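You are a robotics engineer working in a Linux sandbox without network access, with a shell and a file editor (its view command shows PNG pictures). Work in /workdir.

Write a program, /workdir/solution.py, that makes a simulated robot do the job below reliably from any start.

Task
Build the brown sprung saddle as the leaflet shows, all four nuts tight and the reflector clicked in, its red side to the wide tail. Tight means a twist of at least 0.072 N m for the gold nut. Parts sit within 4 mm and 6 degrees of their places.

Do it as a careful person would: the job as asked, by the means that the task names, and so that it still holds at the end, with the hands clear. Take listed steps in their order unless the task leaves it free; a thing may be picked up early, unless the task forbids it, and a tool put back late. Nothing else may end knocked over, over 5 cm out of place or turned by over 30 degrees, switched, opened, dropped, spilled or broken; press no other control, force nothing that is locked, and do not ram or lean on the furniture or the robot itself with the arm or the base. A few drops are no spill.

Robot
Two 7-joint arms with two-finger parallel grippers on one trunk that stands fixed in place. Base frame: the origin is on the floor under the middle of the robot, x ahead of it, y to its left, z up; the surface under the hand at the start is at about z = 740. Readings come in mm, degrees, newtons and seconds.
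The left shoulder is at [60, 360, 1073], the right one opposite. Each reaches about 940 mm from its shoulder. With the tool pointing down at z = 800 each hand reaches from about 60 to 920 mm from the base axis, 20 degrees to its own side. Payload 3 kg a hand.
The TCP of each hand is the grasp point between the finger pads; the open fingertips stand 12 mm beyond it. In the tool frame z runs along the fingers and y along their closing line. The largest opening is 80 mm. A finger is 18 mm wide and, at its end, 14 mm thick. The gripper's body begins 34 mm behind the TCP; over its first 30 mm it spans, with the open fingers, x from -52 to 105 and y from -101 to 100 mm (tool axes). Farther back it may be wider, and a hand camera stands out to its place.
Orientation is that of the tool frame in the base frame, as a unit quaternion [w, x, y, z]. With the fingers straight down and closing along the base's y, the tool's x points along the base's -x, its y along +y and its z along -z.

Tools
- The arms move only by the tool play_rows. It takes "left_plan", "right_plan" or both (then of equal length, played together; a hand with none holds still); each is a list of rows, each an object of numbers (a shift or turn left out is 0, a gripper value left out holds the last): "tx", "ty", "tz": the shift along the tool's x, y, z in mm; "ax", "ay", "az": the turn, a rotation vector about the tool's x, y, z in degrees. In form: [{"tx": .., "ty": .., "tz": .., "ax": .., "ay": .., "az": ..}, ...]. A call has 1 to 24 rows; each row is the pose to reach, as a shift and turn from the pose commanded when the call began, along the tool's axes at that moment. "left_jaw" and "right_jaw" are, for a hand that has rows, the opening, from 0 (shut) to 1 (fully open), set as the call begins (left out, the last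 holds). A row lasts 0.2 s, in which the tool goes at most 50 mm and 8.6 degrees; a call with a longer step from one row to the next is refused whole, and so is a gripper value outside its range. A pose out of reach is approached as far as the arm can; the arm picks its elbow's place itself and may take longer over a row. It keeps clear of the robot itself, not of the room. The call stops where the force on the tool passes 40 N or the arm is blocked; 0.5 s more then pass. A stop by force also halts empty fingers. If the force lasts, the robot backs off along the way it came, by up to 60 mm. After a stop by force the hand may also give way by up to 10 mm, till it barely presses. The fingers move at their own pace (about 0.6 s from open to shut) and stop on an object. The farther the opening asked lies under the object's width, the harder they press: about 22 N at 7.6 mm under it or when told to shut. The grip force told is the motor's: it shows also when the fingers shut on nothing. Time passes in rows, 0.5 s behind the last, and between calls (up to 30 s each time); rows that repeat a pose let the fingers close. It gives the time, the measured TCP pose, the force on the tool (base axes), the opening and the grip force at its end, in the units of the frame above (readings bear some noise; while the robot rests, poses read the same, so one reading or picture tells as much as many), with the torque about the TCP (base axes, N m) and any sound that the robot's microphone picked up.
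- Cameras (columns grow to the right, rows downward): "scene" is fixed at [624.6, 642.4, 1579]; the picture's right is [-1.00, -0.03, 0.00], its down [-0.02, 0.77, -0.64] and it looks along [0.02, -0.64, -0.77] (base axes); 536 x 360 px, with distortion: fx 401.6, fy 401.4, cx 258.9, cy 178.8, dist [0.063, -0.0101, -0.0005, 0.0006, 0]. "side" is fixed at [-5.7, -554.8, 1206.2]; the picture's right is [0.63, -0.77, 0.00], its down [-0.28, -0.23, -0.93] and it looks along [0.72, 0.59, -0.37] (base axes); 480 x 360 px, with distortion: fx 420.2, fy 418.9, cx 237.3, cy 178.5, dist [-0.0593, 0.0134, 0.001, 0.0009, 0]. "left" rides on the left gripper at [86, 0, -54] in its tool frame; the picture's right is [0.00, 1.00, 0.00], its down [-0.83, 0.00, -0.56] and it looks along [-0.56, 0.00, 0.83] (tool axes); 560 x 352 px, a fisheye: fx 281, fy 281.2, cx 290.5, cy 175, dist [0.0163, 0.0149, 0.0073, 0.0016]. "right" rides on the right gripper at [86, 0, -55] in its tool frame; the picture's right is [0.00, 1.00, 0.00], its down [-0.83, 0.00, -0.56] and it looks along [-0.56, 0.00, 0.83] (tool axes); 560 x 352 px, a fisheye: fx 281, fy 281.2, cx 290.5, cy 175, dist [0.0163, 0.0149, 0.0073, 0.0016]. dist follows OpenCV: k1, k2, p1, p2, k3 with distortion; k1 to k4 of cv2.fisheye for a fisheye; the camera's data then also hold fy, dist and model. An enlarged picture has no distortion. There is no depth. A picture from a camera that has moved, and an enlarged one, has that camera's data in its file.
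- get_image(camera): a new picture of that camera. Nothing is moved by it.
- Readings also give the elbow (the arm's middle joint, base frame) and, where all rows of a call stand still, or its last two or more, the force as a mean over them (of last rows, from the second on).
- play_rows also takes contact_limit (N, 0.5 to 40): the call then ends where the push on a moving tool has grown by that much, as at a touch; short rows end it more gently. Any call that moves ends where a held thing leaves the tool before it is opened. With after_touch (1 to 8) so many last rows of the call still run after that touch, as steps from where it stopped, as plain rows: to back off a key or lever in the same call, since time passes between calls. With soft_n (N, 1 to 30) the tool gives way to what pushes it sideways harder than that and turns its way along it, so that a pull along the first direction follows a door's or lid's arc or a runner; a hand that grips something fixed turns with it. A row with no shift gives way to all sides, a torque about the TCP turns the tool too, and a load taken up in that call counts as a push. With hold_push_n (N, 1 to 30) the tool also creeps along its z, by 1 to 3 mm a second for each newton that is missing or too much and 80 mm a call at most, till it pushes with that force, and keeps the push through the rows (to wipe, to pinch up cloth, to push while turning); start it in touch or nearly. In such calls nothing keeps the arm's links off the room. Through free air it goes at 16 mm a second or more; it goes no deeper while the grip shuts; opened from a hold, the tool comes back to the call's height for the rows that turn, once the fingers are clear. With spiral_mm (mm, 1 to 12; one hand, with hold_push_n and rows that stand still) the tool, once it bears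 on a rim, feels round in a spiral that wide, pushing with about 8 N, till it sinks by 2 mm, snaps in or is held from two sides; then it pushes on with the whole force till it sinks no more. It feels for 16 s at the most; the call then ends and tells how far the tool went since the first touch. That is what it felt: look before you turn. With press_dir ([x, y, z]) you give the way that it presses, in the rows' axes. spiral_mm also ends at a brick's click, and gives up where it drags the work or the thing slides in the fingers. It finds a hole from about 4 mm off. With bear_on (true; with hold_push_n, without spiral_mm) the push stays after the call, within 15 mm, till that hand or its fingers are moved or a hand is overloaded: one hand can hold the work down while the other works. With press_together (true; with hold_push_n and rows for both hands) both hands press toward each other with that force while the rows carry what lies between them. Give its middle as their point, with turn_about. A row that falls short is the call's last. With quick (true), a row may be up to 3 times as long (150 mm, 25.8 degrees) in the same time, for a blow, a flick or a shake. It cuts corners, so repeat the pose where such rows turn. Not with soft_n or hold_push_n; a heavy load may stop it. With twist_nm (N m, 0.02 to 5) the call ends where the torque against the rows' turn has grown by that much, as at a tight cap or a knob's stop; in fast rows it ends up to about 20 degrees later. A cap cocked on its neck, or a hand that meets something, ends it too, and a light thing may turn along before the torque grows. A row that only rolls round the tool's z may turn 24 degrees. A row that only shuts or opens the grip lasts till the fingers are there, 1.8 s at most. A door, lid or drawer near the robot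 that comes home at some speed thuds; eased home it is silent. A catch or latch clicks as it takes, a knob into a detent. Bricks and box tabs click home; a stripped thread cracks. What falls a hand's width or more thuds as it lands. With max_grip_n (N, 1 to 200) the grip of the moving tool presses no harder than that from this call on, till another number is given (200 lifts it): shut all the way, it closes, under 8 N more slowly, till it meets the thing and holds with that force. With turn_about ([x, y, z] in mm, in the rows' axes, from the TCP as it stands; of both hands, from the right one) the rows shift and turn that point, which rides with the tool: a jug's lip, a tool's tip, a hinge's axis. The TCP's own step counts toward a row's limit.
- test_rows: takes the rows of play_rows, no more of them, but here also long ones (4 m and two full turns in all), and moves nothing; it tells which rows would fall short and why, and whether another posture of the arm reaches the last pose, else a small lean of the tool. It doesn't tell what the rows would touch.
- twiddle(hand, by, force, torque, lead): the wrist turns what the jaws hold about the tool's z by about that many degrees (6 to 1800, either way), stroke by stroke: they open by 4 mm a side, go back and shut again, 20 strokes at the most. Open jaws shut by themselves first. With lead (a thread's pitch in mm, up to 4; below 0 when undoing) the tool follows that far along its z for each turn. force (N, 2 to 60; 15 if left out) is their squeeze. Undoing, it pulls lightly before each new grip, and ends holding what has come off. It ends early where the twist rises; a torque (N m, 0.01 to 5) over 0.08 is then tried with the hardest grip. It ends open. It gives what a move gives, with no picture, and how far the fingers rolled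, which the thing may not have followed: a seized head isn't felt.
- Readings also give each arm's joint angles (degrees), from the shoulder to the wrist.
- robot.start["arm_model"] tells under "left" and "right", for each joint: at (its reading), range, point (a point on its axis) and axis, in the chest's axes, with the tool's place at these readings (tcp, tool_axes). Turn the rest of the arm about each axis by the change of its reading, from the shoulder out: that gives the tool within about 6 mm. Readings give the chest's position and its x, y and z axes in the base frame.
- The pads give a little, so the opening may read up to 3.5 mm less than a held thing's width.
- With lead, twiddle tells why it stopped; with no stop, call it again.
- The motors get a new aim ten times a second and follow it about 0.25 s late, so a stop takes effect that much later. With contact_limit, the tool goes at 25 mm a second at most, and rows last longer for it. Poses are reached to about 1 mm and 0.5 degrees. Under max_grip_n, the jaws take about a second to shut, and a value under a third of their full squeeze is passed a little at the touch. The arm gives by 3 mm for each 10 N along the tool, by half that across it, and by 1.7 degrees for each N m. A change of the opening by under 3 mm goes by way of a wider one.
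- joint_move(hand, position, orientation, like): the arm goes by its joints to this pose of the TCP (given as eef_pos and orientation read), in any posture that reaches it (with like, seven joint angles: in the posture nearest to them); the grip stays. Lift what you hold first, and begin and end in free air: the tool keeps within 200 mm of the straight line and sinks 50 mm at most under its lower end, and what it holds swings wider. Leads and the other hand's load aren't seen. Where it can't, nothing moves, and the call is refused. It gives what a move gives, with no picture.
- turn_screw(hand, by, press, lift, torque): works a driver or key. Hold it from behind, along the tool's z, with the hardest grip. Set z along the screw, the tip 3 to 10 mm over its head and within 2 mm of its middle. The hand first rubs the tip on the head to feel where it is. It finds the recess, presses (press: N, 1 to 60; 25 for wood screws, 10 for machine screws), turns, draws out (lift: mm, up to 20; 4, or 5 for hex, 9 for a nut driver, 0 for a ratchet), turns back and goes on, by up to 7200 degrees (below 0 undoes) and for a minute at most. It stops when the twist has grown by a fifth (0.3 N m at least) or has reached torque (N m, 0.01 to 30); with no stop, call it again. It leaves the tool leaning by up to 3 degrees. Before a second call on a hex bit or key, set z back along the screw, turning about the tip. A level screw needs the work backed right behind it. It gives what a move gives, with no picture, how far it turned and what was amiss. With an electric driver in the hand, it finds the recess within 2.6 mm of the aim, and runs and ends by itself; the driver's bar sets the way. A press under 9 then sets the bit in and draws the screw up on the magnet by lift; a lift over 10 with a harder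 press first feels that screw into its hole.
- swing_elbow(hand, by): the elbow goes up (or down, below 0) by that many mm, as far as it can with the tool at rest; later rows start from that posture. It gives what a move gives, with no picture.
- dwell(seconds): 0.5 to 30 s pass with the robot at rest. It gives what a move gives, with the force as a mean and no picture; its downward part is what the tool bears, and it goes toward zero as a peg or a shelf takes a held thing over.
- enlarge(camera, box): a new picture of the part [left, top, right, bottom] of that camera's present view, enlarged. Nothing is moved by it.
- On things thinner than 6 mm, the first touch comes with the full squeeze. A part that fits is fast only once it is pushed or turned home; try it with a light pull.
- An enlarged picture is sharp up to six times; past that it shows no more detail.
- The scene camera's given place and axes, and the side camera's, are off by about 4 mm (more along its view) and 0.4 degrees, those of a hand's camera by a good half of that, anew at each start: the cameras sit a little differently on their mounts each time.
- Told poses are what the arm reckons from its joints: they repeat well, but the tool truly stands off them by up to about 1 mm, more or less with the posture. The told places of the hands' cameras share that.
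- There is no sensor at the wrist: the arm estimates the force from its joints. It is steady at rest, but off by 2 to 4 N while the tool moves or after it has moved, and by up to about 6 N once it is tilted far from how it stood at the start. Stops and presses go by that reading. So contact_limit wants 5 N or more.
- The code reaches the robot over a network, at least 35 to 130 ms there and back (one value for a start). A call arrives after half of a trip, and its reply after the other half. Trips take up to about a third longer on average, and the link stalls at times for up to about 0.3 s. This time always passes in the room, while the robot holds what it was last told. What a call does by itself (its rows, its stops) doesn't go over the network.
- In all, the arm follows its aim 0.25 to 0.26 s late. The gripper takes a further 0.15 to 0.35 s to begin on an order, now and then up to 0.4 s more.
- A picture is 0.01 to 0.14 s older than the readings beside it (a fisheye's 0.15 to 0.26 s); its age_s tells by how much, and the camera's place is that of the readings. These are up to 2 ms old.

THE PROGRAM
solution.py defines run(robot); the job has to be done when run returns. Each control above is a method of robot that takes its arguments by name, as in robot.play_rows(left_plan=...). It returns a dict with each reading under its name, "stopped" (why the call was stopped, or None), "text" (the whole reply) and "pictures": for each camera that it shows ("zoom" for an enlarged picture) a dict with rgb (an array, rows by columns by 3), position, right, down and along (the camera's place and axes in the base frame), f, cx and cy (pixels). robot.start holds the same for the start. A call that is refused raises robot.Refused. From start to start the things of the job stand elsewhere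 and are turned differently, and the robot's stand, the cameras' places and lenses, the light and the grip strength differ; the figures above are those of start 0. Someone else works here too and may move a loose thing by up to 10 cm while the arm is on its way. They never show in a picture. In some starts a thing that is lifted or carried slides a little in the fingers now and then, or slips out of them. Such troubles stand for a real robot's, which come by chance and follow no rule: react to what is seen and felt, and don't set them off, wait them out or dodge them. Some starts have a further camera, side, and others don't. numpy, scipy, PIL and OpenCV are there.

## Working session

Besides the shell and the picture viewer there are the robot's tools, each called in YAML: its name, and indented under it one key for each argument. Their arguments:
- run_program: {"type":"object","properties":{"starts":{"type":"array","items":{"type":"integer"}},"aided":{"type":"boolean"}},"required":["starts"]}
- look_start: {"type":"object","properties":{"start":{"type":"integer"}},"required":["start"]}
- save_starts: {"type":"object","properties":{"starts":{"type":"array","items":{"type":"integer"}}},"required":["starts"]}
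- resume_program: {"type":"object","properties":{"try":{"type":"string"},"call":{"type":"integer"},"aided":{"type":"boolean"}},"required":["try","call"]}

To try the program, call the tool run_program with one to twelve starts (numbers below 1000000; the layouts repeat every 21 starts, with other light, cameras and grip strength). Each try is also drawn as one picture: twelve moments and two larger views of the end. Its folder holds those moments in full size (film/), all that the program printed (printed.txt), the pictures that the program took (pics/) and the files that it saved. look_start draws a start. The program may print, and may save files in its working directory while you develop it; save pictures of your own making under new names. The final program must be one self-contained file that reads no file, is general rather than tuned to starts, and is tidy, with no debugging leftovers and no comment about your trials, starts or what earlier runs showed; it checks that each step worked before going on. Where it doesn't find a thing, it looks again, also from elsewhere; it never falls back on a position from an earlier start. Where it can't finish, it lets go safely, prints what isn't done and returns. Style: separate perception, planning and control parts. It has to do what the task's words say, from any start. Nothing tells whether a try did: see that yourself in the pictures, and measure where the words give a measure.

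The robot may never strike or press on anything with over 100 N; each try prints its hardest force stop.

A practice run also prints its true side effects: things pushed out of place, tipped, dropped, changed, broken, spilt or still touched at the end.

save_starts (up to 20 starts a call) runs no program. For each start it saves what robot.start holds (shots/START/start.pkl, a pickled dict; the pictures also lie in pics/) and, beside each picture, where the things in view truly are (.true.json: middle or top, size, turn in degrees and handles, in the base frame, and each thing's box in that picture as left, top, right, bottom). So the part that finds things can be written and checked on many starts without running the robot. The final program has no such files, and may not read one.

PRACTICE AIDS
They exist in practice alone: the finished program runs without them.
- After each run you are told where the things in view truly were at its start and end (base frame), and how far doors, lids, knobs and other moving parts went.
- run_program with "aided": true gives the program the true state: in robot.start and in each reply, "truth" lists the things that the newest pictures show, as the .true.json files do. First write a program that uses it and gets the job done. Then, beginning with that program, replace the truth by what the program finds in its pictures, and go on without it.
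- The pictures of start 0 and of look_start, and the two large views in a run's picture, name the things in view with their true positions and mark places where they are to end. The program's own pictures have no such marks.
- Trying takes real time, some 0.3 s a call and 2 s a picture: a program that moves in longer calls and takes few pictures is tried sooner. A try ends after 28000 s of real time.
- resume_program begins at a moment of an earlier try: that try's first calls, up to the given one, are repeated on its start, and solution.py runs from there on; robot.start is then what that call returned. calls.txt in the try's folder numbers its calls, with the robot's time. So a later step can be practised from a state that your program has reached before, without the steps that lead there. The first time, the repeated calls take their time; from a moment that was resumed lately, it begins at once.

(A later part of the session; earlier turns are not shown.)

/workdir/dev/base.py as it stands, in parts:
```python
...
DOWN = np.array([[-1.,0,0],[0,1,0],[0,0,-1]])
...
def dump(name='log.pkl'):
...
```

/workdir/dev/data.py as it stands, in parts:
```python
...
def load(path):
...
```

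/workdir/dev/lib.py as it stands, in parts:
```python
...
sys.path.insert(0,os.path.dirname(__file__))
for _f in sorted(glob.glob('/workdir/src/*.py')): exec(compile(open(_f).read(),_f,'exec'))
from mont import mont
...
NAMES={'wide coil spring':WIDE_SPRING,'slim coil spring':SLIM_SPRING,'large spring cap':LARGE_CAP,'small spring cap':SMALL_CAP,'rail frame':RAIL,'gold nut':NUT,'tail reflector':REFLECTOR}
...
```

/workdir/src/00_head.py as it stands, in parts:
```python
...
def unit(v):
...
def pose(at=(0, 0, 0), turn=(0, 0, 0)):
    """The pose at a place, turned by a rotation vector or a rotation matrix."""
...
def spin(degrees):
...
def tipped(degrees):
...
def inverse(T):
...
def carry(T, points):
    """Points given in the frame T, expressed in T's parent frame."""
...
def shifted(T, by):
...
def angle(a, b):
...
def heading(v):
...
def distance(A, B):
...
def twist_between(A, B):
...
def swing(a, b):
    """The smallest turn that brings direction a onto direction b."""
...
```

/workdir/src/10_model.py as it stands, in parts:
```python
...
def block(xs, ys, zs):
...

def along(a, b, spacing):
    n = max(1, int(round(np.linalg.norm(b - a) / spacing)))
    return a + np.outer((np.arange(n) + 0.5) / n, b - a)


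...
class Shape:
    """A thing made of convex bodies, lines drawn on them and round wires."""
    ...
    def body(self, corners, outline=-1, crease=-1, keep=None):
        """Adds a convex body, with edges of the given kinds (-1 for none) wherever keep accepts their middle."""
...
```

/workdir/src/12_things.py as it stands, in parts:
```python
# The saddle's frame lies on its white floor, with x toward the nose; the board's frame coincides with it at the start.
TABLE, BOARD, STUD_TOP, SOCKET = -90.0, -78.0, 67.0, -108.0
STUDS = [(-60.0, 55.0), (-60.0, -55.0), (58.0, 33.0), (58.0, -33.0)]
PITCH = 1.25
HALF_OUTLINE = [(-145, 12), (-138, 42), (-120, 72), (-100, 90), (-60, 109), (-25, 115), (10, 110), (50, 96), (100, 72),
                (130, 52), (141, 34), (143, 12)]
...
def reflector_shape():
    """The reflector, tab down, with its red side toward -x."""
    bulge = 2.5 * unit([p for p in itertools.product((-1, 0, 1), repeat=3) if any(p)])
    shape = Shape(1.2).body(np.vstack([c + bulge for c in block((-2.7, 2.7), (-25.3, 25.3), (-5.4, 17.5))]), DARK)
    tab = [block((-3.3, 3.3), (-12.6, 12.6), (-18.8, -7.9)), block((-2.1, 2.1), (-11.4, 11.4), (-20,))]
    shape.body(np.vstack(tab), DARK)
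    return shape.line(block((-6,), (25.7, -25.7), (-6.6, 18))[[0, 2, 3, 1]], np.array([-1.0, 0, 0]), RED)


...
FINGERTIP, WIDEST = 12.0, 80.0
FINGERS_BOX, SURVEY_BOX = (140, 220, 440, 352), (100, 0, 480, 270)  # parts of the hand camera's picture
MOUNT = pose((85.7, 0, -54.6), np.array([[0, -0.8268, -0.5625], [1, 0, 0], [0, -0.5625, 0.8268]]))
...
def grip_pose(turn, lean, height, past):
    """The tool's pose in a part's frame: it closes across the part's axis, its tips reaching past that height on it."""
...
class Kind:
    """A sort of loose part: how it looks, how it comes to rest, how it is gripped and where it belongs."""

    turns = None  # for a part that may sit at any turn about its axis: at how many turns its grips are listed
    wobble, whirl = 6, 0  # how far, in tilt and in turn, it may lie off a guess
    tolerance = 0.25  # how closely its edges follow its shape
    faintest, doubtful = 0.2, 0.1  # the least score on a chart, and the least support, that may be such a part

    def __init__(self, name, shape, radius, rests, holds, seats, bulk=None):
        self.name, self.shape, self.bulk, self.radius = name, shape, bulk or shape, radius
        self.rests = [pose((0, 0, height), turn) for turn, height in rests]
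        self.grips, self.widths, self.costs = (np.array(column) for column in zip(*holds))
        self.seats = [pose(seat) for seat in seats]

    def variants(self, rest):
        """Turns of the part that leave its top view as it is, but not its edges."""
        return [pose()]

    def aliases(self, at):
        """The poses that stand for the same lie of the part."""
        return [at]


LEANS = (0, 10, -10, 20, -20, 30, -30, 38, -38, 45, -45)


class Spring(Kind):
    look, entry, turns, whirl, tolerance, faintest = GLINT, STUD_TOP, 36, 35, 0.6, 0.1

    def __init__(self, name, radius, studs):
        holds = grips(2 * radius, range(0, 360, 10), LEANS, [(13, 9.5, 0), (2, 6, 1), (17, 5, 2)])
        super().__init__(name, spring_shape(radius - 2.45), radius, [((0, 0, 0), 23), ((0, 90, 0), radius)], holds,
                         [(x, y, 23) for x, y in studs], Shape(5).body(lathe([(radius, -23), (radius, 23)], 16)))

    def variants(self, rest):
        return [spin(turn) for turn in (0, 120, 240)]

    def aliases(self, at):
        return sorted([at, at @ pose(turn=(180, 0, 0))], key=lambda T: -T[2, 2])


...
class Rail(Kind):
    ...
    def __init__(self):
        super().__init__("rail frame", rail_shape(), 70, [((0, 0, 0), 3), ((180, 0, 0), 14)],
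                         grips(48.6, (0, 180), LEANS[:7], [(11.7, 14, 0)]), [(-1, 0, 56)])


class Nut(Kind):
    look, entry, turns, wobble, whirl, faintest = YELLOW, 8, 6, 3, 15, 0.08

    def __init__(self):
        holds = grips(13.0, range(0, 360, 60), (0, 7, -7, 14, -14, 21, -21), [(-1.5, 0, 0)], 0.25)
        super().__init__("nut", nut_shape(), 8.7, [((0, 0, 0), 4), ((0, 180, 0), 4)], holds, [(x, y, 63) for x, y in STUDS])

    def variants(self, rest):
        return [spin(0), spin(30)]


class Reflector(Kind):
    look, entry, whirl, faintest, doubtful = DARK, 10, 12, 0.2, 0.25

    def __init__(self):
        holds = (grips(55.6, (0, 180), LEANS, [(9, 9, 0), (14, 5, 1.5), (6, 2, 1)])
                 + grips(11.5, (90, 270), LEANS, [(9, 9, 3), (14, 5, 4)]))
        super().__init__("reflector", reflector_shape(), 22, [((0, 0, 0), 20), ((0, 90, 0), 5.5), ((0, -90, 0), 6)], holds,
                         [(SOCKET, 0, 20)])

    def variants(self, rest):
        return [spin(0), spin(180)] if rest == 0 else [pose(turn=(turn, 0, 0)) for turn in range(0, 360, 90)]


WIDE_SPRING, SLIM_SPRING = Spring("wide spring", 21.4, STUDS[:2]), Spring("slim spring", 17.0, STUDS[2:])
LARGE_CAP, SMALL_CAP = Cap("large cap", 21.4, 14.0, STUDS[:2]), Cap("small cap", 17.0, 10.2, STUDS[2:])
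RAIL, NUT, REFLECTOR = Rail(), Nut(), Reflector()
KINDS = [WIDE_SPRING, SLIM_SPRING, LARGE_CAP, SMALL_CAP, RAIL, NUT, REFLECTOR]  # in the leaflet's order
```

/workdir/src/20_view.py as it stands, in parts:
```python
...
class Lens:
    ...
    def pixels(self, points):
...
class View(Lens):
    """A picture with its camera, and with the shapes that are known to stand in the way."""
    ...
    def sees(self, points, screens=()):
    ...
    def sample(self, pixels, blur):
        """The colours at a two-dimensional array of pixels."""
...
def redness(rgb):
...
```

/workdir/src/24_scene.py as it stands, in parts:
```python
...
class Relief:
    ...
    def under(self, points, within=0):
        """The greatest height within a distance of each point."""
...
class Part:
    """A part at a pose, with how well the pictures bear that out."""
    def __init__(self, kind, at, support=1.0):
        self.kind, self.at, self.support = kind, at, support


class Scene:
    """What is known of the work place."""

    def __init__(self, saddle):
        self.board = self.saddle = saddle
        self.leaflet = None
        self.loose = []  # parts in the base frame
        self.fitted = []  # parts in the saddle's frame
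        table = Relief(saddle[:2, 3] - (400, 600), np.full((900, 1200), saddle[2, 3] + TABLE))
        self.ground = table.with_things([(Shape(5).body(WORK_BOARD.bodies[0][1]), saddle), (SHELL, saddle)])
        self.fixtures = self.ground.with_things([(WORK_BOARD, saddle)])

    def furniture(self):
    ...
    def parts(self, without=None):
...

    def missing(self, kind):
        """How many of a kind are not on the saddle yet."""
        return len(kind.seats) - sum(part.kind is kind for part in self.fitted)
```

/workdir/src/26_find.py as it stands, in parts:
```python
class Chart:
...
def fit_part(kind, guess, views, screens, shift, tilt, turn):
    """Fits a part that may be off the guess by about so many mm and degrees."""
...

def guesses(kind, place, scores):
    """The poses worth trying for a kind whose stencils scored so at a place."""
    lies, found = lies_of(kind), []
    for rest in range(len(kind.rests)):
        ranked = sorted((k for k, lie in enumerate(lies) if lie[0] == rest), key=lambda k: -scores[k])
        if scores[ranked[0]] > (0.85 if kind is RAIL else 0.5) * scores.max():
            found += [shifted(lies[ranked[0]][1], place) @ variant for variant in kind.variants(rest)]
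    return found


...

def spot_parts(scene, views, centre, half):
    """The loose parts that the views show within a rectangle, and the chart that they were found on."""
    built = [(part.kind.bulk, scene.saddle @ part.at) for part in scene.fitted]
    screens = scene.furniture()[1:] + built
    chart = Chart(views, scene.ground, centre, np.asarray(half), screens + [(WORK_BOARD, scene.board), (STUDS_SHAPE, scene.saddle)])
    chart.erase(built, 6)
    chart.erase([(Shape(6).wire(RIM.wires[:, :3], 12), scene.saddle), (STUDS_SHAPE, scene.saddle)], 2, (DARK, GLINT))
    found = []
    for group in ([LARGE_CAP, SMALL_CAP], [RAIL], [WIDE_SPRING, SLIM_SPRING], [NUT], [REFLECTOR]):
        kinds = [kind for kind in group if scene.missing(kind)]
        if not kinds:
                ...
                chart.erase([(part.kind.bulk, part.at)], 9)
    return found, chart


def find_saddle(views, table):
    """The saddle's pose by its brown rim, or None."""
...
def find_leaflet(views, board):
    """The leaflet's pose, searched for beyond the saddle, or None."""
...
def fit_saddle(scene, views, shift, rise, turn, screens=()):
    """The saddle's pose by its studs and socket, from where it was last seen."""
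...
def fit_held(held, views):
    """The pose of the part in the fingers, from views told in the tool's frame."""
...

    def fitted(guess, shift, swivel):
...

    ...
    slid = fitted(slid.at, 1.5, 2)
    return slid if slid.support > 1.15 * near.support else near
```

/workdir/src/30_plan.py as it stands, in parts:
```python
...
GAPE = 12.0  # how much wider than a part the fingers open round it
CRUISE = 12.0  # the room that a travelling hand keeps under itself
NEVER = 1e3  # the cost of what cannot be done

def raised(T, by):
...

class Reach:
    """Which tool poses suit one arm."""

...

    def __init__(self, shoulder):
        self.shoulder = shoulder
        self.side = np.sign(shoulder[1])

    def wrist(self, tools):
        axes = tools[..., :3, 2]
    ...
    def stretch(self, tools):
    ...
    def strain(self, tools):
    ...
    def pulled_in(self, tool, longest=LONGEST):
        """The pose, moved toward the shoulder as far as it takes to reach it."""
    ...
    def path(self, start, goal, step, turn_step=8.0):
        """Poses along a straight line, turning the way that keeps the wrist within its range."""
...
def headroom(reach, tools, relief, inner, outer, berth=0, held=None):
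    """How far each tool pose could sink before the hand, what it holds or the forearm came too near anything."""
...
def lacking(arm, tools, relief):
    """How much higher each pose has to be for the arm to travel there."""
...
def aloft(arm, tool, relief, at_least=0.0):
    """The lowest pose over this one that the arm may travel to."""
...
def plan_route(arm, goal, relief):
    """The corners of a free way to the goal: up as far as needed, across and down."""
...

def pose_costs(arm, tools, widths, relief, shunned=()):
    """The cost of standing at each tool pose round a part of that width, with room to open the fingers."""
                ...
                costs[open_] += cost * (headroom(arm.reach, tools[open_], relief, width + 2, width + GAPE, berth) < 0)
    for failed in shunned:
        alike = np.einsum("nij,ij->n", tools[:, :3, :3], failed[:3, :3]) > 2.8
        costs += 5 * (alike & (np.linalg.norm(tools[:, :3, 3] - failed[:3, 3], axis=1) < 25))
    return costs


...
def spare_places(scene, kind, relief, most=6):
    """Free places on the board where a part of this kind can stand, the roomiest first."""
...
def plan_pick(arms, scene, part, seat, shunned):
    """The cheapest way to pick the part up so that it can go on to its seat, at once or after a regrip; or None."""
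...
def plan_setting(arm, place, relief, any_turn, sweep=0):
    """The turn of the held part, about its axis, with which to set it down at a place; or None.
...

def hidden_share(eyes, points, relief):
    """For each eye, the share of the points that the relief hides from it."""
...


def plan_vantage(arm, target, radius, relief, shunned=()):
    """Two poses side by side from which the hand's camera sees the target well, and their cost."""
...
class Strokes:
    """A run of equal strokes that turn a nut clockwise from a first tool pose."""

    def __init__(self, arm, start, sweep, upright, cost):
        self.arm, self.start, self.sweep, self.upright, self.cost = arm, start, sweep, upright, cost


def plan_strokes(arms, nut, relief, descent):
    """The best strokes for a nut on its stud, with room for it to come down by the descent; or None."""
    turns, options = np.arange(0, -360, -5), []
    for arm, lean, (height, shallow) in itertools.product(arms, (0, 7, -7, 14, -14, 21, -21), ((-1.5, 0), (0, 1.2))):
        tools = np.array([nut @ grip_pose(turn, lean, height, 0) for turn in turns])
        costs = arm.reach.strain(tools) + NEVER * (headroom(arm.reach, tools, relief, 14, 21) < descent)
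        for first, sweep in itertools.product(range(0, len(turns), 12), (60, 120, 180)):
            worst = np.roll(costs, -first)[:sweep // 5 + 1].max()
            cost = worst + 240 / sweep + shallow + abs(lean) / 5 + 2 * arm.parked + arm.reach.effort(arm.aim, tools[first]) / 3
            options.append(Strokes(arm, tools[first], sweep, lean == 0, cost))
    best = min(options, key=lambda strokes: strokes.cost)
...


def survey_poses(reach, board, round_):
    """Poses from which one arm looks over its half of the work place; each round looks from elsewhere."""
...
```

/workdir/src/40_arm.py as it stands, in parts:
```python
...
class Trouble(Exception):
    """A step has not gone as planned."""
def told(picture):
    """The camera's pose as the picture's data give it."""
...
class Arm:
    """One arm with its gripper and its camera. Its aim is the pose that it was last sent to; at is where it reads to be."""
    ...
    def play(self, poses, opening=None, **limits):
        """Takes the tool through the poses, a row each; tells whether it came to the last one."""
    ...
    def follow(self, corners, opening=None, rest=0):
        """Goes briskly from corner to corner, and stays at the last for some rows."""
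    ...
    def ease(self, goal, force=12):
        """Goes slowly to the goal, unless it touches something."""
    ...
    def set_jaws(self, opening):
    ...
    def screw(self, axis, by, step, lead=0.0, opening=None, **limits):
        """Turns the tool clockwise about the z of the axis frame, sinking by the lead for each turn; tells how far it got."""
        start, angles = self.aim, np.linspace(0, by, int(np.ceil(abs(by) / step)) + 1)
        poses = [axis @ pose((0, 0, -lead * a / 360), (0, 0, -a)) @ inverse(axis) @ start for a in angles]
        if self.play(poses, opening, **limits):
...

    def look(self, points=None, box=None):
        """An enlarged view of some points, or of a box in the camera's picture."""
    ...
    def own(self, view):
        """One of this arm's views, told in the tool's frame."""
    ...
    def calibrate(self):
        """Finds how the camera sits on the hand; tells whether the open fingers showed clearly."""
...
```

```bash
cd /workdir; cat > src/42_crew.py <<'E'


class Crew:
    """Gets the two arms about, one at a time, and keeps the scene up to date with what they see."""

    def __init__(self, robot):
        self.robot = robot
        self.arms = [Arm(robot, "left"), Arm(robot, "right")]
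        self.scene = None
        self.shunned = []  # tool poses that have come to nothing
        self.surveys = 0

    def _go(self, arm, goal, opening=None, rest=0):
        for _ in range(3):
            corners = plan_route(arm, goal, self.scene.relief()) if self.scene else [goal]
            if arm.follow(corners, opening, rest):
                return
        self.shunned.append(goal)
        raise Trouble(f"the {arm.name} arm could not get to its place")

    def travel(self, arm, goal, opening=None, rest=0):
        for other in self.arms:
            if other is not arm:
                self.park(other)
        arm.parked = False
        self._go(arm, goal, opening, rest)

    def park(self, arm):
        if not arm.parked:
            self._go(arm, arm.reach.parking, None if arm.held else WIDEST)
            arm.parked = True

    def withdraw(self, arm):
        """Lifts the hand clear of everything, gently at first."""
        rise = lacking(arm, arm.aim, self.scene.relief())[0]
        if rise > 0:
            top = arm.reach.pulled_in(raised(arm.aim, rise + 1), 716)
            arm.play([raised(arm.aim, min(rise, step)) for step in (2, 6, 12, 20, 32)] + arm.reach.path(
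                raised(arm.aim, min(rise, 32)), top, 25))

    def views_of(self, target, radius, preferred=None):
        """Two close views of a place."""
        relief = self.scene.relief()
        plans = {arm: plan_vantage(arm, target, radius, relief, self.shunned) for arm in self.arms}
        arm = min(plans, key=lambda arm: plans[arm][1] + arm.parked + 4 * (arm is not preferred))
        if plans[arm][1] >= NEVER:
            raise Trouble("no hand can look there")
        views = []
        for tool in plans[arm][0]:
            self.travel(arm, tool, WIDEST, rest=2)
            views.append(arm.look(around(target, radius)))
        return views

    def views_over(self, arm, tool, rise, points):
        """Two views of some points and of the fingers, from over a tool pose and to both sides of it."""
        sides = sorted((tool @ pose((0, aside, 0)) for aside in (-25, 25)), key=lambda T: distance(T, arm.aim))
        rise = max(rise, lacking(arm, sides + [tool], self.scene.relief()).max() + 0.5)
        views = []
        for side in sides:
            self.travel(arm, arm.reach.pulled_in(raised(side, rise), 716), None if arm.held else WIDEST, rest=2)
            held = carry(arm.aim @ arm.held.at, arm.held.kind.bulk.corners()) if arm.held else points
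            views.append(arm.look(np.vstack([points, held + 6, held - 6])))
        return views

    def find_work(self):
        """Finds the saddle and the leaflet, and learns how the hands' cameras sit."""
        views = [View(told(picture), picture) for picture in self.robot.start["pictures"].values()]
        fixed = [name for name in self.robot.start["pictures"] if name not in ("left", "right")]
        for arm in self.arms:
            self.park(arm)
        pictures = [self.robot.get_image(camera=name)["pictures"][name] for name in fixed]
        room = [View(told(picture), picture) for picture in pictures]
        saddle = find_saddle(views + room, TABLE_TOP)
        for arm, place in itertools.product(self.arms, ((400, 200, 1200), (550, 100, 1200))):
            if saddle is None:
                self.travel(arm, pose(np.multiply(place, (1, arm.reach.side, 1))) @ DOWN, rest=2)
                views.append(arm.look(box=SURVEY_BOX))
                saddle = find_saddle(views[-2:], TABLE_TOP)
        if saddle is None:
            raise Trouble("the saddle is not to be seen")
        self.scene = Scene(saddle, find_leaflet(room, saddle))
        views = self._sweep(calibrate=True)
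        for shift, rise, turn in ((6, 3, 2), (12, 6, 6), (12, 6, 6)):
            fit = fit_saddle(self.scene, self.views_of(saddle[:3, 3] + (-20, 0, 35), 105), shift, rise, turn)
            if fit.support > 0.3:
                self.scene = Scene(fit.at, self.scene.leaflet if self.scene.leaflet is not None else find_leaflet(views, fit.at))
                return self._chart(views)
            self.shunned += [arm.aim for arm in self.arms]
        raise Trouble("the saddle's studs are not to be seen")

    def _sweep(self, calibrate=False):
        views = []
        for arm in sorted(self.arms, key=lambda arm: arm.parked):
            for tool in survey_poses(arm.reach, self.scene.board, self.surveys):
                self.travel(arm, aloft(arm, tool, self.scene.relief()), WIDEST, rest=2)
                if arm.mount is MOUNT:
                    arm.calibrate()
                views.append(arm.look(box=SURVEY_BOX))
        self.surveys += 1
        return views

    def _chart(self, views):
        self.scene.take_in(spot_parts(self.scene, views, self.scene.board[:3, 3] + (20, 0, 0), (280, 470)))

    def survey(self):
        """Looks over the whole work place for loose parts."""
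        self._chart(self._sweep())

    def inspect(self, part, arm):
        """Looks closely at where a part is thought to be; returns what lies there now, or None."""
        scene, place = self.scene, part.at[:3, 3]
        radius = part.kind.radius + (35 if part.support else 90)
        views = self.views_of(place, radius, arm)
        scene.loose.remove(part)
        again = fit_part(part.kind, part.at, views, scene.screens(), 3, part.kind.wobble / 2, part.kind.whirl / 2)
        found = spot_parts(scene, views, place, (radius + 30, radius + 30), [again])
        for other in found:
            other.close = distance(other.at, part.at) < radius - other.kind.radius
        scene.take_in(found)
        return min((other for other in found if other.kind is part.kind and other.close),
                   key=lambda other: distance(other.at, part.at), default=None)
E
cat > src/44_job.py <<'E'


class Builder(Crew):
    """Carries the leaflet's steps out."""

    def install(self, kind, seat):
        """Gets a part of this kind onto its seat, trying anew when something goes wrong; tells whether it did."""
        for _ in range(8):
            try:
                self.recover()
                part = self.scene.on(seat) or self.bring(kind, seat)
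                if kind is NUT:
                    self.tighten(part)
                return True
            except (Trouble, self.robot.Refused) as trouble:
                print(f"{kind.name}: {trouble}")
                if isinstance(trouble, Slip):
                    self.scene.loose.append(self.scene.fallen(trouble.part))
        return False

    def recover(self):
        """Leaves both hands empty and clear of everything."""
        for arm in self.arms:
            self.withdraw(arm)
            if arm.held:
                self.put_down(arm, spare_places(self.scene, arm.held.kind, self.scene.relief()))

    def bring(self, kind, seat):
        for _ in range(3):
            part, pick = self.choose(kind, seat)
            self.pick_up(part, pick)
            if pick.spare is None:
                return self.set_on(pick.arm, seat)
            self.put_down(pick.arm, [pick.spare])
        raise Trouble("no grip suits its seat")

    def choose(self, kind, seat):
        """A loose part of this kind that has just been seen closely, and the way to pick it up."""
        scene, last_survey = self.scene, self.surveys + 3

        def planned(part):
            return plan_pick(self.arms, scene, part, seat, self.shunned)

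        for _ in range(12):
            picks = {part: planned(part) for part in scene.loose if part.kind is kind}
            costs = {part: pick.cost - 20 * part.support for part, pick in picks.items() if pick}
            costs.update({part: NEVER + (part.kind is not kind) for part in scene.loose
                          if part not in costs and part.kind.look == kind.look and not part.close})
            if costs:
                part = min(costs, key=costs.get)
                part = self.inspect(part, picks[part].arm if picks.get(part) else None)
                pick = part and part.kind is kind and planned(part)
                if pick:
                    return part, pick
            elif self.surveys < last_survey:
                self.survey()
            else:
                break
        raise Trouble("none is to be found where a hand can take it")

    def pick_up(self, part, pick):
        arm, kind, scene = pick.arm, part.kind, self.scene
        self.travel(arm, arm.reach.pulled_in(aloft(arm, pick.at @ pick.grip, scene.relief()), 716), WIDEST, rest=2)
        view = arm.look(around(pick.at[:3, 3], kind.radius + 15))
        now = fit_part(kind, pick.at, [view], scene.screens(without=part), (1.5, 1.5, 0.3), 1, 1.5)
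        if now.support < 0.5 * part.support:
            part.support *= 0.5
            raise Trouble("it is no longer where it was")
        tool = now.at @ pick.grip
        arm.play([raised(tool, arm.aim[2, 3] - tool[2, 3])], pick.width + GAPE)
        if not (arm.ease(tool) or arm.ease(tool)) and arm.at[2, 3] > tool[2, 3] + 2:
            self.shunned.append(tool)
            raise Trouble("the fingers met something on their way down")
        arm.set_jaws(0)
        if not gripped(arm.width, pick.width):
            arm.set_jaws(pick.width + GAPE)
            self.shunned.append(tool)
            raise Trouble("the fingers did not close on it as they should")
        scene.loose.remove(part)
        arm.held = Part(kind, inverse(pick.grip))
        self.withdraw(arm)

    def let_go(self, arm):
        """Takes the push off the held part, opens the fingers and lifts them away; returns where the part was left."""
        at, arm.held = arm.at @ arm.held.at, None
        arm.play([raised(arm.aim, max(0.0, arm.at[2, 3] - arm.aim[2, 3]))], arm.width + GAPE - 1)
        return at

    def put_down(self, arm, places):
        """Sets the held part down at the first of the places that suits, or else as it is held."""
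        kind, relief = arm.held.kind, self.scene.relief()
        turns = ((place, plan_setting(arm, place, relief, any_turn)) for any_turn in (kind.turns, True) for place in places)
        place = next((place @ turn for place, turn in turns if turn is not None), None)
        if place is None:
            place = pose(places[0][:3, 3] if places else self.scene.fallen(Part(kind, arm.aim)).at[:3, 3],
                         (arm.aim @ arm.held.at)[:3, :3])
        tool = place @ inverse(arm.held.at)
        self.travel(arm, aloft(arm, tool, relief))
        if not arm.ease(raised(tool, -4)):
            arm.ease(raised(tool, -4))
        self.scene.loose.append(Part(kind, self.let_go(arm)))
        self.withdraw(arm)

    def line_up(self, arm, seat):
        """Looks at the held part and its seat together; returns the tool's pose that brings the one onto the other."""
        scene, kind = self.scene, arm.held.kind
        for _ in range(3):
            relief = scene.relief()
            turn = plan_setting(arm, scene.saddle @ seat, relief, kind.turns, FIRST_STROKE if kind is NUT else 0)
            if turn is None:
                break
            planned = scene.saddle @ seat @ turn @ inverse(arm.held.at)
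            views = self.views_over(arm, planned, kind.entry + CRUISE, carry(scene.saddle, kind.landmarks(seat)))
            arm.held = fit_held(arm.held, [arm.own(view) for view in views])
            fit = fit_saddle(scene, views, 1.5, 0.7, 0.5)
            if fit.support > 0.25:
                scene.saddle = fit.at
            tool = seating_pose(arm.held, planned, scene.saddle @ seat)
            if (fit.support > 0.25 and arm.held.support > kind.doubtful and distance(tool, planned) < 6
                    and twist_between(tool, planned) < 6):
                return tool
        raise Trouble("it cannot be lined up with its seat")

    def set_on(self, arm, seat):
        """Lowers the held part onto its seat and leaves it there."""
        scene, kind = self.scene, arm.held.kind
        goal = pose((*seat[:2, 3], THREAD_START)) if kind is NUT else seat
        for _ in range(4):
            tool = self.line_up(arm, goal)
            arm.follow([raised(tool, arm.aim[2, 3] - tool[2, 3])])
            if self.lower(arm, tool):
                break
            arm.ease(raised(arm.aim, tool[2, 3] + kind.entry + 3 - arm.aim[2, 3]), 20)
            self.withdraw(arm)
        else:
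            raise Trouble("it does not go down onto its seat")
        if kind is NUT:
            return self.start_thread(arm, goal)
        part = Part(kind, inverse(scene.saddle) @ self.let_go(arm))
        scene.fitted.append(part)
        self.withdraw(arm)
        return self.confirm(arm, part, seat)

    @staticmethod
    def lower(arm, tool):
        """Presses the held part down to where the tool's pose puts it; tells whether it came there."""
        kind = arm.held.kind
        for force in kind.presses:
            arm.ease(raised(tool, -kind.overshoot), force)
            if arm.at[2, 3] - tool[2, 3] < kind.slack or "snap" in arm.heard:
                return True
        return False

    def confirm(self, arm, part, seat):
        """Makes sure that a part which has been let go sits on its seat."""
        scene, kind = self.scene, part.kind
        scene.fitted.remove(part)
        place = scene.saddle @ part.at
        arm.follow([arm.aim], WIDEST)
        seen = fit_part(kind, place, [arm.look(around(place[:3, 3], kind.radius + 15))], scene.screens(), (1, 1, 1.5), 1.5, 3)
        if not is_seated(seen, scene.saddle @ seat):
            scene.fitted.append(part)
            views = self.views_of(place[:3, 3], kind.radius + 40, arm)
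            scene.fitted.remove(part)
            scene.saddle = fit_saddle(scene, views, 1.5, 0.7, 0.5).at
            seen = max((fit_part(kind, raised(place, rise), views, scene.screens(), (2, 2, 3), 6, 10)
                        for rise in range(0, int(kind.entry) + 1, 7)), key=lambda part: part.support)
        if not is_seated(seen, scene.saddle @ seat):
            scene.loose.append(seen if seen.support > kind.doubtful else scene.fallen(seen))
            raise Trouble("it does not sit on its seat")
        part.at, part.seat = seat, seat
        scene.fitted.append(part)
        return part

    def start_thread(self, arm, goal):
        """Gives the held nut, which touches its stud, a first stroke and lets go of it."""
        scene = self.scene
        axis = arm.aim @ arm.held.at
        turn = spin(heading((inverse(scene.saddle) @ axis)[:3, 0]))
        arm.play([raised(arm.aim, -0.7)])
        turned = arm.screw(pose(axis[:3, 3]), FIRST_STROKE, 8, PITCH)
        nut = Part(NUT, goal @ turn @ screwed(turned), arm.held.support)
        self.let_go(arm)
        nut.seat = goal
        scene.fitted.append(nut)
        self.withdraw(arm)
        return nut

    def tighten(self, nut):
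        """Runs a nut down its stud until a fresh grip can hardly turn it any more."""
        scene = self.scene
        for _ in range(12):
            strokes = plan_strokes(self.arms, scene.saddle @ nut.at, scene.relief(without=nut), self.shunned)
            if strokes is None:
                raise Trouble("no hand can turn it")
            arm, place = strokes.arm, scene.saddle @ nut.at
            views = self.views_over(arm, place @ strokes.grip, 0, around(place[:3, 3], 22))
            seen = fit_part(NUT, place, views, scene.screens(without=nut), (1.5, 1.5, 0.8), 0.3, 6)
            if seen.support < NUT.doubtful * 2:
                scene.fitted.remove(nut)
                scene.loose.append(scene.fallen(seen))
                raise Trouble("it has not stayed on its stud")
            off = (seen.at - place)[:3, 3]
            scene.saddle = shifted(scene.saddle, off * (1, 1, 0))
            nut.at = pose(nut.at[:3, 3] + UP * off[2] * (abs(off[2]) > 1.2)) @ spin(heading((inverse(scene.saddle) @ seen.at)[:3, 0]))
            turned, stopped = self.run_strokes(nut, strokes, pose(seen.at[:3, 3]) @ spin(heading(seen.at[:3, 0])))
            if stopped and turned < 20:
                if nut.at[2, 3] < NUT_SEAT + 1.2:
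                    return
                self.shunned.append(place @ strokes.grip)
        raise Trouble("it does not come tight")

    def run_strokes(self, nut, strokes, axis):
        """One run of strokes on a nut; tells how far it turned, and whether its twist stopped the hand."""
        arm, start, turned, stopped = strokes.arm, axis @ strokes.grip, 0.0, False
        brisk = 18 if strokes.upright else 8
        arm.follow([raised(start, arm.aim[2, 3] - start[2, 3])], NUT_GAPE + 2)
        if arm.ease(start) or arm.ease(start):
            while not stopped and turned < strokes.total:
                if turned and arm.screw(axis, -strokes.sweep, brisk, opening=NUT_GAPE) != -strokes.sweep:
                    break
                arm.set_jaws(0)
                if not gripped(arm.width, NUT.widths[0]):
                    break
                left = nut.at[2, 3] - NUT_SEAT
                step, twist = (4, 0.2) if left < 0.1 else (7.5, 0.2) if left < 0.9 else (brisk, 0.35)
                got = arm.screw(axis, strokes.sweep, step, PITCH, twist_nm=twist)
                nut.at = nut.at @ screwed(got)
                turned, stopped = turned + got, got < strokes.sweep
            arm.set_jaws(NUT_GAPE)
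        if not turned and not stopped:
            self.shunned.append(start)
        self.withdraw(arm)
        return turned, stopped

    def finish(self):
        """Lets go of whatever is still held, and takes both hands clear."""
        for step in [self.recover] * (self.scene is not None) + [functools.partial(self.park, arm) for arm in self.arms]:
            try:
                step()
            except (Trouble, self.robot.Refused) as trouble:
                print(f"clearing the hands: {trouble}")


def run(robot):
    builder = Builder(robot)
    steps = [(kind, seat) for kind in KINDS for seat in kind.seats]
    try:
        builder.find_work()
        while steps and builder.install(*steps[0]):
            steps.pop(0)
    except (Trouble, robot.Refused) as trouble:
        print(trouble)
    builder.finish()
    print("Not done: " + ", ".join(kind.name for kind, _ in steps) if steps else "The saddle is built.")
E
python3 - <<'E'
def sub(p,*pairs):
    p='/workdir/src/'+p; s=open(p).read()
    for a,b in pairs:
        assert s.count(a)==1,(p,a,s.count(a))
        s=s.replace(a,b)
    open(p,'w').write(s)
sub('12_things.py',
('PITCH = 1.25\n','PITCH, THREAD_START, NUT_SEAT = 1.25, 70.6, 63.0  # a nut\'s middle when it meets its stud, and when it is home\n'),
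('TABLE, BOARD, STUD_TOP, SOCKET = ','TABLE_TOP = 740.0  # in the base frame\nTABLE, BOARD, STUD_TOP, SOCKET = '),
('''    faintest, doubtful = 0.2, 0.1  # the least score on a chart, and the least support, that may be such a part
''','''    faintest, doubtful = 0.2, 0.1  # the least score on a chart, and the least support, that may be such a part
    presses, overshoot, slack = (12, 12), 2.5, 2.5  # the forces that seat it, how far to aim below, how high it may stay
'''),
('''        return [at]


LEANS''','''        return [at]

    def landmarks(self, seat):
        """Points on the saddle that a view must take in for lining the part up with its seat."""
        return around(np.r_[seat[:2, 3], STUD_TOP - 10], 20)


LEANS'''),
('''GLINT, STUD_TOP, 36, 35, 0.6, 0.1
''','''GLINT, STUD_TOP, 36, 35, 0.6, 0.1
    slack = 3.5
'''),
('''    def aliases(self, at):
        return sorted([at, at @ pose(turn=(180, 0, 0))], key=lambda T: -T[2, 2])
''','''    def aliases(self, at):
        return sorted([at, at @ pose(turn=(180, 0, 0))], key=lambda T: -T[2, 2])

    def landmarks(self, seat):
        return np.vstack([super().landmarks(seat), around(np.r_[seat[:2, 3], 5], 20)])
'''),
('''[(11.7, 14, 0)]), [(-1, 0, 56)])
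''','''[(11.7, 14, 0)]), [(-1, 0, 56)])

    def landmarks(self, seat):
        return np.vstack([around(np.r_[stud, STUD_TOP - 10], 14) for stud in STUDS])
'''),
('''YELLOW, 8, 6, 3, 15, 0.08
''','''YELLOW, 8, 6, 3, 15, 0.08
    presses, overshoot, slack = (8, 8), 5.0, 2.0
'''),
('[(x, y, 63) for x, y in STUDS]','[(x, y, NUT_SEAT) for x, y in STUDS]'),
('''DARK, 10, 12, 0.2, 0.25
''','''DARK, 10, 12, 0.2, 0.25
    presses, overshoot, slack = (18, 24), 9.0, 1.5
'''),
('''for turn in range(0, 360, 90)]
''','''for turn in range(0, 360, 90)]

    def landmarks(self, seat):
        return around(np.r_[SOCKET, 0, 5], 25)
'''))
sub('10_model.py',('''def along(a, b''','''def around(centre, radius):
    """Points on a ball."""
    return centre + radius * unit([p for p in itertools.product((-1, 0, 1), repeat=3) if any(p)])


def along(a, b'''))
sub('12_things.py',('''    bulge = 2.5 * unit([p for p in itertools.product((-1, 0, 1), repeat=3) if any(p)])
    shape = Shape(1.2).body(np.vstack([c + bulge for c in''','''    shape = Shape(1.2).body(np.vstack([around(c, 2.5) for c in'''))
sub('24_scene.py',
('''        self.kind, self.at, self.support = kind, at, support
''','''        self.kind, self.at, self.support = kind, at, support
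        self.close = False  # whether it has been seen from close by
'''),
('''    def __init__(self, saddle):
        self.board = self.saddle = saddle
        self.leaflet = None
''','''    def __init__(self, saddle, leaflet):
        self.board, self.saddle, self.leaflet = saddle, saddle, leaflet
'''),
('''    def missing(self, kind):''','''    def screens(self, without=None):
        """What may stand between a camera and a part."""
        return self.furniture()[1:] + self.parts(without)

    def on(self, kind, seat):
        """The part of this kind that has been put on a seat, or None."""
        return next((part for part in self.fitted if part.kind is kind and distance(part.at, seat) < 15), None)

    def take_in(self, found):
        """Notes parts that have just been seen, in place of what was thought to lie there."""
        for part in found:
            there = [old for old in self.loose if distance(old.at, part.at) < 0.6 * (old.kind.radius + part.kind.radius)
                     and RAIL not in {old.kind} ^ {part.kind}]
            if part.close or not any(old.close and old.support > part.support for old in there):
                self.loose = [old for old in self.loose if old not in there] + [part]

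    def fallen(self, part):
        """A guess at where a part has gone that fell from its pose."""
        return Part(part.kind, pose((*part.at[:2, 3], self.ground.under(part.at[:3, 3]))) @ part.kind.rests[0], 0.0)

    def missing(self, kind):'''))
sub('26_find.py',
('''def spot_parts(scene, views, centre, half):
    """The loose parts that the views show within a rectangle, and the chart that they were found on."""''','''def spot_parts(scene, views, centre, half, hunches=()):
    """The loose parts that the views show within a rectangle; a hunch stands unless a better part is found in its place."""'''),
('''    return found, chart
''','''    for hunch in hunches:
        rivals = [part for part in found if distance(part.at, hunch.at) < 14]
        if hunch.support > max([hunch.kind.doubtful] + [part.support for part in rivals]):
            found = [part for part in found if part not in rivals] + [hunch]
    return [facing(part, views, screens) for part in found]
'''),
('''def guesses(kind''','''def facing(part, views, screens=()):
    """The part, turned round if it is the reflector and the views show its red side on the other face."""
    votes = 0
    for view, side in itertools.product(views if part.kind is REFLECTOR else (), (-1, 1)):
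        points = carry(part.at, block((5.5 * side,), (-16, -8, 0, 8, 16), (0, 6, 12)))
        points = points[view.sees(points, screens)]
        if len(points) and side * part.at[:3, 0] @ unit(view.eye - points[0]) > 0.15:
            votes -= side * np.sign(redness(view.sample(view.pixels(points)[None], 1)) - 0.2).sum()
    return part if votes >= 0 else Part(part.kind, part.at @ spin(180), part.support)


def is_seated(part, seat):
    askew = angle(part.at[:3, 2], seat[:3, 2]) if part.kind.turns else twist_between(part.at, seat)
    return part.support > 1.5 * part.kind.doubtful and distance(part.at, seat) < 3.5 and askew < 5


def guesses(kind'''),
('''    return slid if slid.support > 1.15 * near.support else near''','''    return facing(slid if slid.support > 1.15 * near.support else near, views)'''))
sub('30_plan.py',
('''NEVER = 1e3''','''NUT_GAPE, FIRST_STROKE = 22.0, 120  # the opening with which the fingers turn back round a nut; the stroke that starts it
NEVER = 1e3'''),
('''class Reach:''','''def screwed(degrees):
    """How a nut moves when it is turned clockwise."""
    return pose((0, 0, -PITCH * degrees / 360), (0, 0, -degrees))


def gripped(reading, width):
    """Whether the fingers read as they do when shut on something of that width."""
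    return -3.5 < reading - width < 0.5


class Reach:'''),
('''        self.side = np.sign(shoulder[1])
''','''        self.side = np.sign(shoulder[1])
        self.parking = pose(shoulder + (340, 90 * self.side, 40)) @ DOWN
'''),
('''    for failed in shunned:
        alike = np.einsum("nij,ij->n", tools[:, :3, :3], failed[:3, :3]) > 2.8
        costs += 5 * (alike & (np.linalg.norm(tools[:, :3, 3] - failed[:3, 3], axis=1) < 25))
    return costs
''','''    return costs + distaste(tools, shunned)
'''),
('''def pose_costs(''','''def distaste(tools, shunned):
    """The cost of each tool pose for being like those that have come to nothing."""
    costs = np.zeros(len(tools))
    for failed in shunned:
        alike = np.einsum("nij,ij->n", tools[:, :3, :3], failed[:3, :3]) > 2.8
        costs += 5 * (alike & (np.linalg.norm(tools[:, :3, 3] - failed[:3, 3], axis=1) < 25))
    return costs


def pose_costs('''),
('''def hidden_share(''','''def seating_pose(held, planned, place):
    """The tool's pose that puts the held part at a place; a round part keeps the turn that the planned pose gives it."""
    if held.kind.turns:
        now = planned @ held.at
        place = pose(place[:3, 3], (swing(now[:3, 2], place[:3, 2]) @ now)[:3, :3])
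    return place @ inverse(held.at)


def hidden_share('''),
('''    """A run of equal strokes that turn a nut clockwise from a first tool pose."""

    def __init__(self, arm, start, sweep, upright, cost):
        self.arm, self.start, self.sweep, self.upright, self.cost = arm, start, sweep, upright, cost
''','''    """A run of equal strokes that turn a nut clockwise, each from the same grip."""

    def __init__(self, arm, grip, sweep, upright, cost):
        self.arm, self.grip, self.sweep, self.upright, self.cost = arm, grip, sweep, upright, cost
        self.total = min(720, 6 * sweep)
'''),
('''def plan_strokes(arms, nut, relief, descent):
    """The best strokes for a nut on its stud, with room for it to come down by the descent; or None."""
    turns, options = np.arange(0, -360, -5), []
''','''def plan_strokes(arms, scene, nut, shunned):
    """The best strokes for a nut on its stud, with room for it to come down meanwhile; or None."""
    turns, options, relief = np.arange(0, -360, -5), [], scene.relief(without=nut)
    descent = np.clip(nut.at[2, 3] - NUT_SEAT, 0, 2 * PITCH)
'''),
('''        tools = np.array([nut @ grip_pose(turn, lean, height, 0) for turn in turns])
        costs = arm.reach.strain(tools) + NEVER * (headroom(arm.reach, tools, relief, 14, 21) < descent)
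''','''        grips_ = np.array([grip_pose(turn, lean, height, 0) for turn in turns])
        tools = scene.saddle @ nut.at @ grips_
        costs = arm.reach.strain(tools) + distaste(tools, shunned)
        costs += NEVER * (headroom(arm.reach, tools, relief, 14, NUT_GAPE) < descent)
'''),
('Strokes(arm, tools[first], sweep','Strokes(arm, grips_[first], sweep'))
sub('44_job.py',
('self.scene.on(seat)','self.scene.on(kind, seat)'),
('plan_strokes(self.arms, scene.saddle @ nut.at, scene.relief(without=nut), self.shunned)','plan_strokes(self.arms, scene, nut, self.shunned)'),
('        part.at, part.seat = seat, seat\n','        part.at = seat\n'),
('        nut.seat = goal\n',''))
sub('42_crew.py',('self._sweep(calibrate=True)','self._sweep()'),('def _sweep(self, calibrate=False)','def _sweep(self)'))
sub('40_arm.py',('''        start, angles = self.aim, np.linspace(0, by, int(np.ceil(abs(by) / step)) + 1)
''','''        start, angles = self.aim, np.linspace(0, by, int(np.ceil(abs(by) / step)) + 1)[opening is None:]
'''))
E
cat > dev/plantest.py <<'E'
import sys; sys.path.insert(0,'dev')
from lib import *
import json,time,pickle
LEAF={}
class FakeArm:
    def __init__(s,name,side):
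        s.name=name; s.reach=Reach(np.array([60,360*side,1073.])); s.aim=s.reach.parking; s.width=80; s.held=None; s.parked=True
def truth_scene(s):
    T=[]
    for f in glob.glob(f'shots/{s}/pics/*.true.json'):
        for t in json.load(open(f))['things']:
            if not any(t['name']==u['name'] and t['centre']==u['centre'] for u in T): T.append(t)
    c=np.array([t['centre'] for t in T if t['name']=='brown saddle'][0]); c[2]=830
    try: L=pickle.load(open('dev/leaflets.pkl','rb'))
    except Exception: L={}
    if s not in L:
        S=pickle.load(open(f'shots/{s}/start.pkl','rb'))
        L[s]=find_leaflet([View(told(p),p) for k,p in S['pictures'].items() if k in('scene','side')],pose(c)); pickle.dump(L,open('dev/leaflets.pkl','wb'))
    sc=Scene(pose(c),L[s])
    for t in T:
        if t['name'] in NAMES:
            k=NAMES[t['name']]; at=pose(t['centre'])@spin(t['yaw']+90)
            if k is RAIL: at=at@pose((2.5,0,-6))
            p=Part(k,at); p.tilt=t['tilt']
            if t['tilt']>5: p.at=at@tipped(t['tilt'])
            sc.loose.append(p)
    return sc
def describe(arm,tool):
    return f"lean {angle(tool[:3,2],-UP):.0f} turn {sum(arm.reach.turn(tool)):.0f} str {arm.reach.stretch(tool):.0f}"
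if __name__=='__main__':
  for s in map(int,sys.argv[1:]):
    sc=truth_scene(s); arms=[FakeArm('left',1),FakeArm('right',-1)]
    print('== layout',s,sc.saddle[:2,3],len(sc.loose))
    for kind in KINDS:
        for seat in kind.seats:
            t0=time.time()
            picks=[(plan_pick(arms,sc,p,seat,[]),p) for p in sc.loose if p.kind is kind]
            dt=(time.time()-t0)/max(1,len(picks))
            ok=[x for x in picks if x[0]]
            if not ok:
                print('  NONE',kind.name,[(p.at[:3,3]-sc.saddle[:3,3],p.tilt) for _,p in picks])
                if picks: sc.loose.remove(picks[0][1])
                sc.fitted.append(Part(kind,seat)); continue
            pick,p=min(ok,key=lambda x:x[0].cost); arm=pick.arm
            for a in arms: a.parked=a is not arm
            v=plan_vantage(arm,p.at[:3,3],kind.radius+35,sc.relief())
            sc.loose.remove(p); arm.held=Part(kind,inverse(pick.grip)); arm.width=pick.width-1
            line=f"  {kind.name:11s} {arm.name:5s} tilt {p.tilt} cost {pick.cost:.1f} spare {pick.spare is not None} vant {v[1]:.1f} [{describe(arm,pick.at@pick.grip)}] {dt:.1f}s"
            goal=pose((*seat[:2,3],THREAD_START)) if kind is NUT else seat
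            turn=plan_setting(arm,sc.saddle@goal,sc.relief(),kind.turns,120 if kind is NUT else 0)
            line+=' set NONE' if turn is None else f" set [{describe(arm,sc.saddle@goal@turn@pick.grip)}]"
            arm.held=None; part=Part(kind,seat); sc.fitted.append(part)
            if kind is NUT:
                for z in (70,65.5,63):
                    part.at=pose((*seat[:2,3],z))@spin(17); st=plan_strokes(arms,sc,part,[])
                    line+=' | NONE' if st is None else f" | {st.arm.name[0]} {st.sweep} l{angle(st.grip[:3,2],-UP):.0f} c{st.cost:.1f}"
            print(line)
E
time python3 dev/plantest.py 0 2
```

```text
== layout 0 [690.   0.] 14
  wide spring left  tilt 0 cost 1.5 spare False vant 3.8 [lean 0 turn 2 str 418] 0.4s set [lean 0 turn -0 str 558]
  wide spring left  tilt 0 cost 0.0 spare False vant 3.8 [lean 0 turn 3 str 465] 0.4s set [lean 0 turn -0 str 617]
  slim spring right tilt 0 cost 3.2 spare False vant 3.8 [lean 0 turn -4 str 493] 0.4s set [lean 0 turn 0 str 704]
  slim spring right tilt 0 cost 0.4 spare False vant 3.8 [lean 0 turn 18 str 503] 0.3s set [lean 0 turn 30 str 674]
  NONE large cap [(array([-49., 168., -69.]), 15), (array([-65., 298., -72.]), 0)]
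  NONE large cap [(array([-65., 298., -72.]), 0)]
  NONE small cap [(array([ 172., -226.,  -81.]), 20), (array([-139., -338.,  -72.]), 0)]
  NONE small cap [(array([-139., -338.,  -72.]), 0)]
  rail frame  left  tilt 0 cost 1.5 spare False vant 2.1 [lean 0 turn 0 str 636] 0.1s set [lean 0 turn -0 str 637]
  nut         right tilt 0 cost 3.8 spare False vant 2.1 [lean 0 turn -9 str 620] 0.1s set [lean 0 turn 80 str 619] | r 180 l0 c2.1 | r 120 l0 c4.0 | r 120 l0 c4.0
  nut         right tilt 0 cost 2.3 spare False vant 2.1 [lean 0 turn 17 str 569] 0.1s set [lean 0 turn 80 str 560] | r 180 l0 c1.9 | r 60 l0 c4.2 | r 60 l0 c4.2
  nut         right tilt 0 cost 4.3 spare False vant 2.3 [lean 0 turn -26 str 631] 0.1s set [lean 0 turn 70 str 706] | r 60 l7 c5.7 | r 60 l7 c5.7 | r 60 l7 c5.7
  nut         right tilt 0 cost 2.7 spare False vant 2.1 [lean 0 turn 60 str 581] 0.1s set [lean 0 turn 30 str 675] | r 60 l0 c4.2 | r 60 l0 c4.2 | r 60 l0 c4.2
  reflector   right tilt 0 cost 2.8 spare False vant 3.0 [lean 0 turn 151 str 689] 0.1s set [lean 0 turn 180 str 546]
== layout 2 [690. -50.] 14
  wide spring left  tilt 0 cost 1.5 spare False vant 3.8 [lean 0 turn -1 str 426] 0.3s set [lean 0 turn -0 str 584]
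  wide spring left  tilt 0 cost 0.0 spare False vant 3.8 [lean 0 turn 5 str 512] 0.5s set [lean 0 turn 0 str 648]
  slim spring right tilt 0 cost 1.5 spare False vant 3.8 [lean 0 turn 1 str 524] 0.4s set [lean 0 turn 0 str 681]
  slim spring right tilt 0 cost 0.3 spare False vant 3.8 [lean 0 turn 2 str 463] 0.3s set [lean 0 turn -30 str 654]
  NONE large cap [(array([-35., 166., -69.]), 15), (array([-184.,   15.,  -84.]), 0)]
  NONE large cap [(array([-184.,   15.,  -84.]), 0)]
  NONE small cap [(array([ 131., -237.,  -67.]), 36), (array([-172., -209.,  -81.]), 20)]
  NONE small cap [(array([-172., -209.,  -81.]), 20)]
  rail frame  left  tilt 0 cost 1.5 spare False vant 2.1 [lean 0 turn 0 str 645] 0.1s set [lean 0 turn 0 str 663]
  nut         right tilt 0 cost 3.8 spare False vant 2.1 [lean 0 turn -9 str 613] 0.1s set [lean 0 turn 80 str 591] | r 180 l0 c2.1 | r 120 l0 c4.1 | r 120 l0 c4.1
  nut         right tilt 0 cost 2.3 spare False vant 2.1 [lean 0 turn 17 str 562] 0.1s set [lean 0 turn 70 str 538] | r 180 l0 c1.8 | r 60 l0 c4.2 | r 60 l0 c4.2
  nut         right tilt 0 cost 2.4 spare False vant 2.3 [lean 0 turn -26 str 621] 0.1s set [lean 0 turn 80 str 682] | r 60 l0 c4.2 | r 60 l0 c4.2 | r 60 l0 c4.2
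  nut         right tilt 0 cost 2.7 spare False vant 2.1 [lean 0 turn 60 str 570] 0.1s set [lean 0 turn 30 str 655] | r 60 l0 c4.1 | r 60 l0 c4.1 | r 60 l0 c4.1
  NONE reflector [(array([198.,  81., -70.]), 0)]
real	0m27.547s
user	0m29.174s
sys	0m1.155s
```

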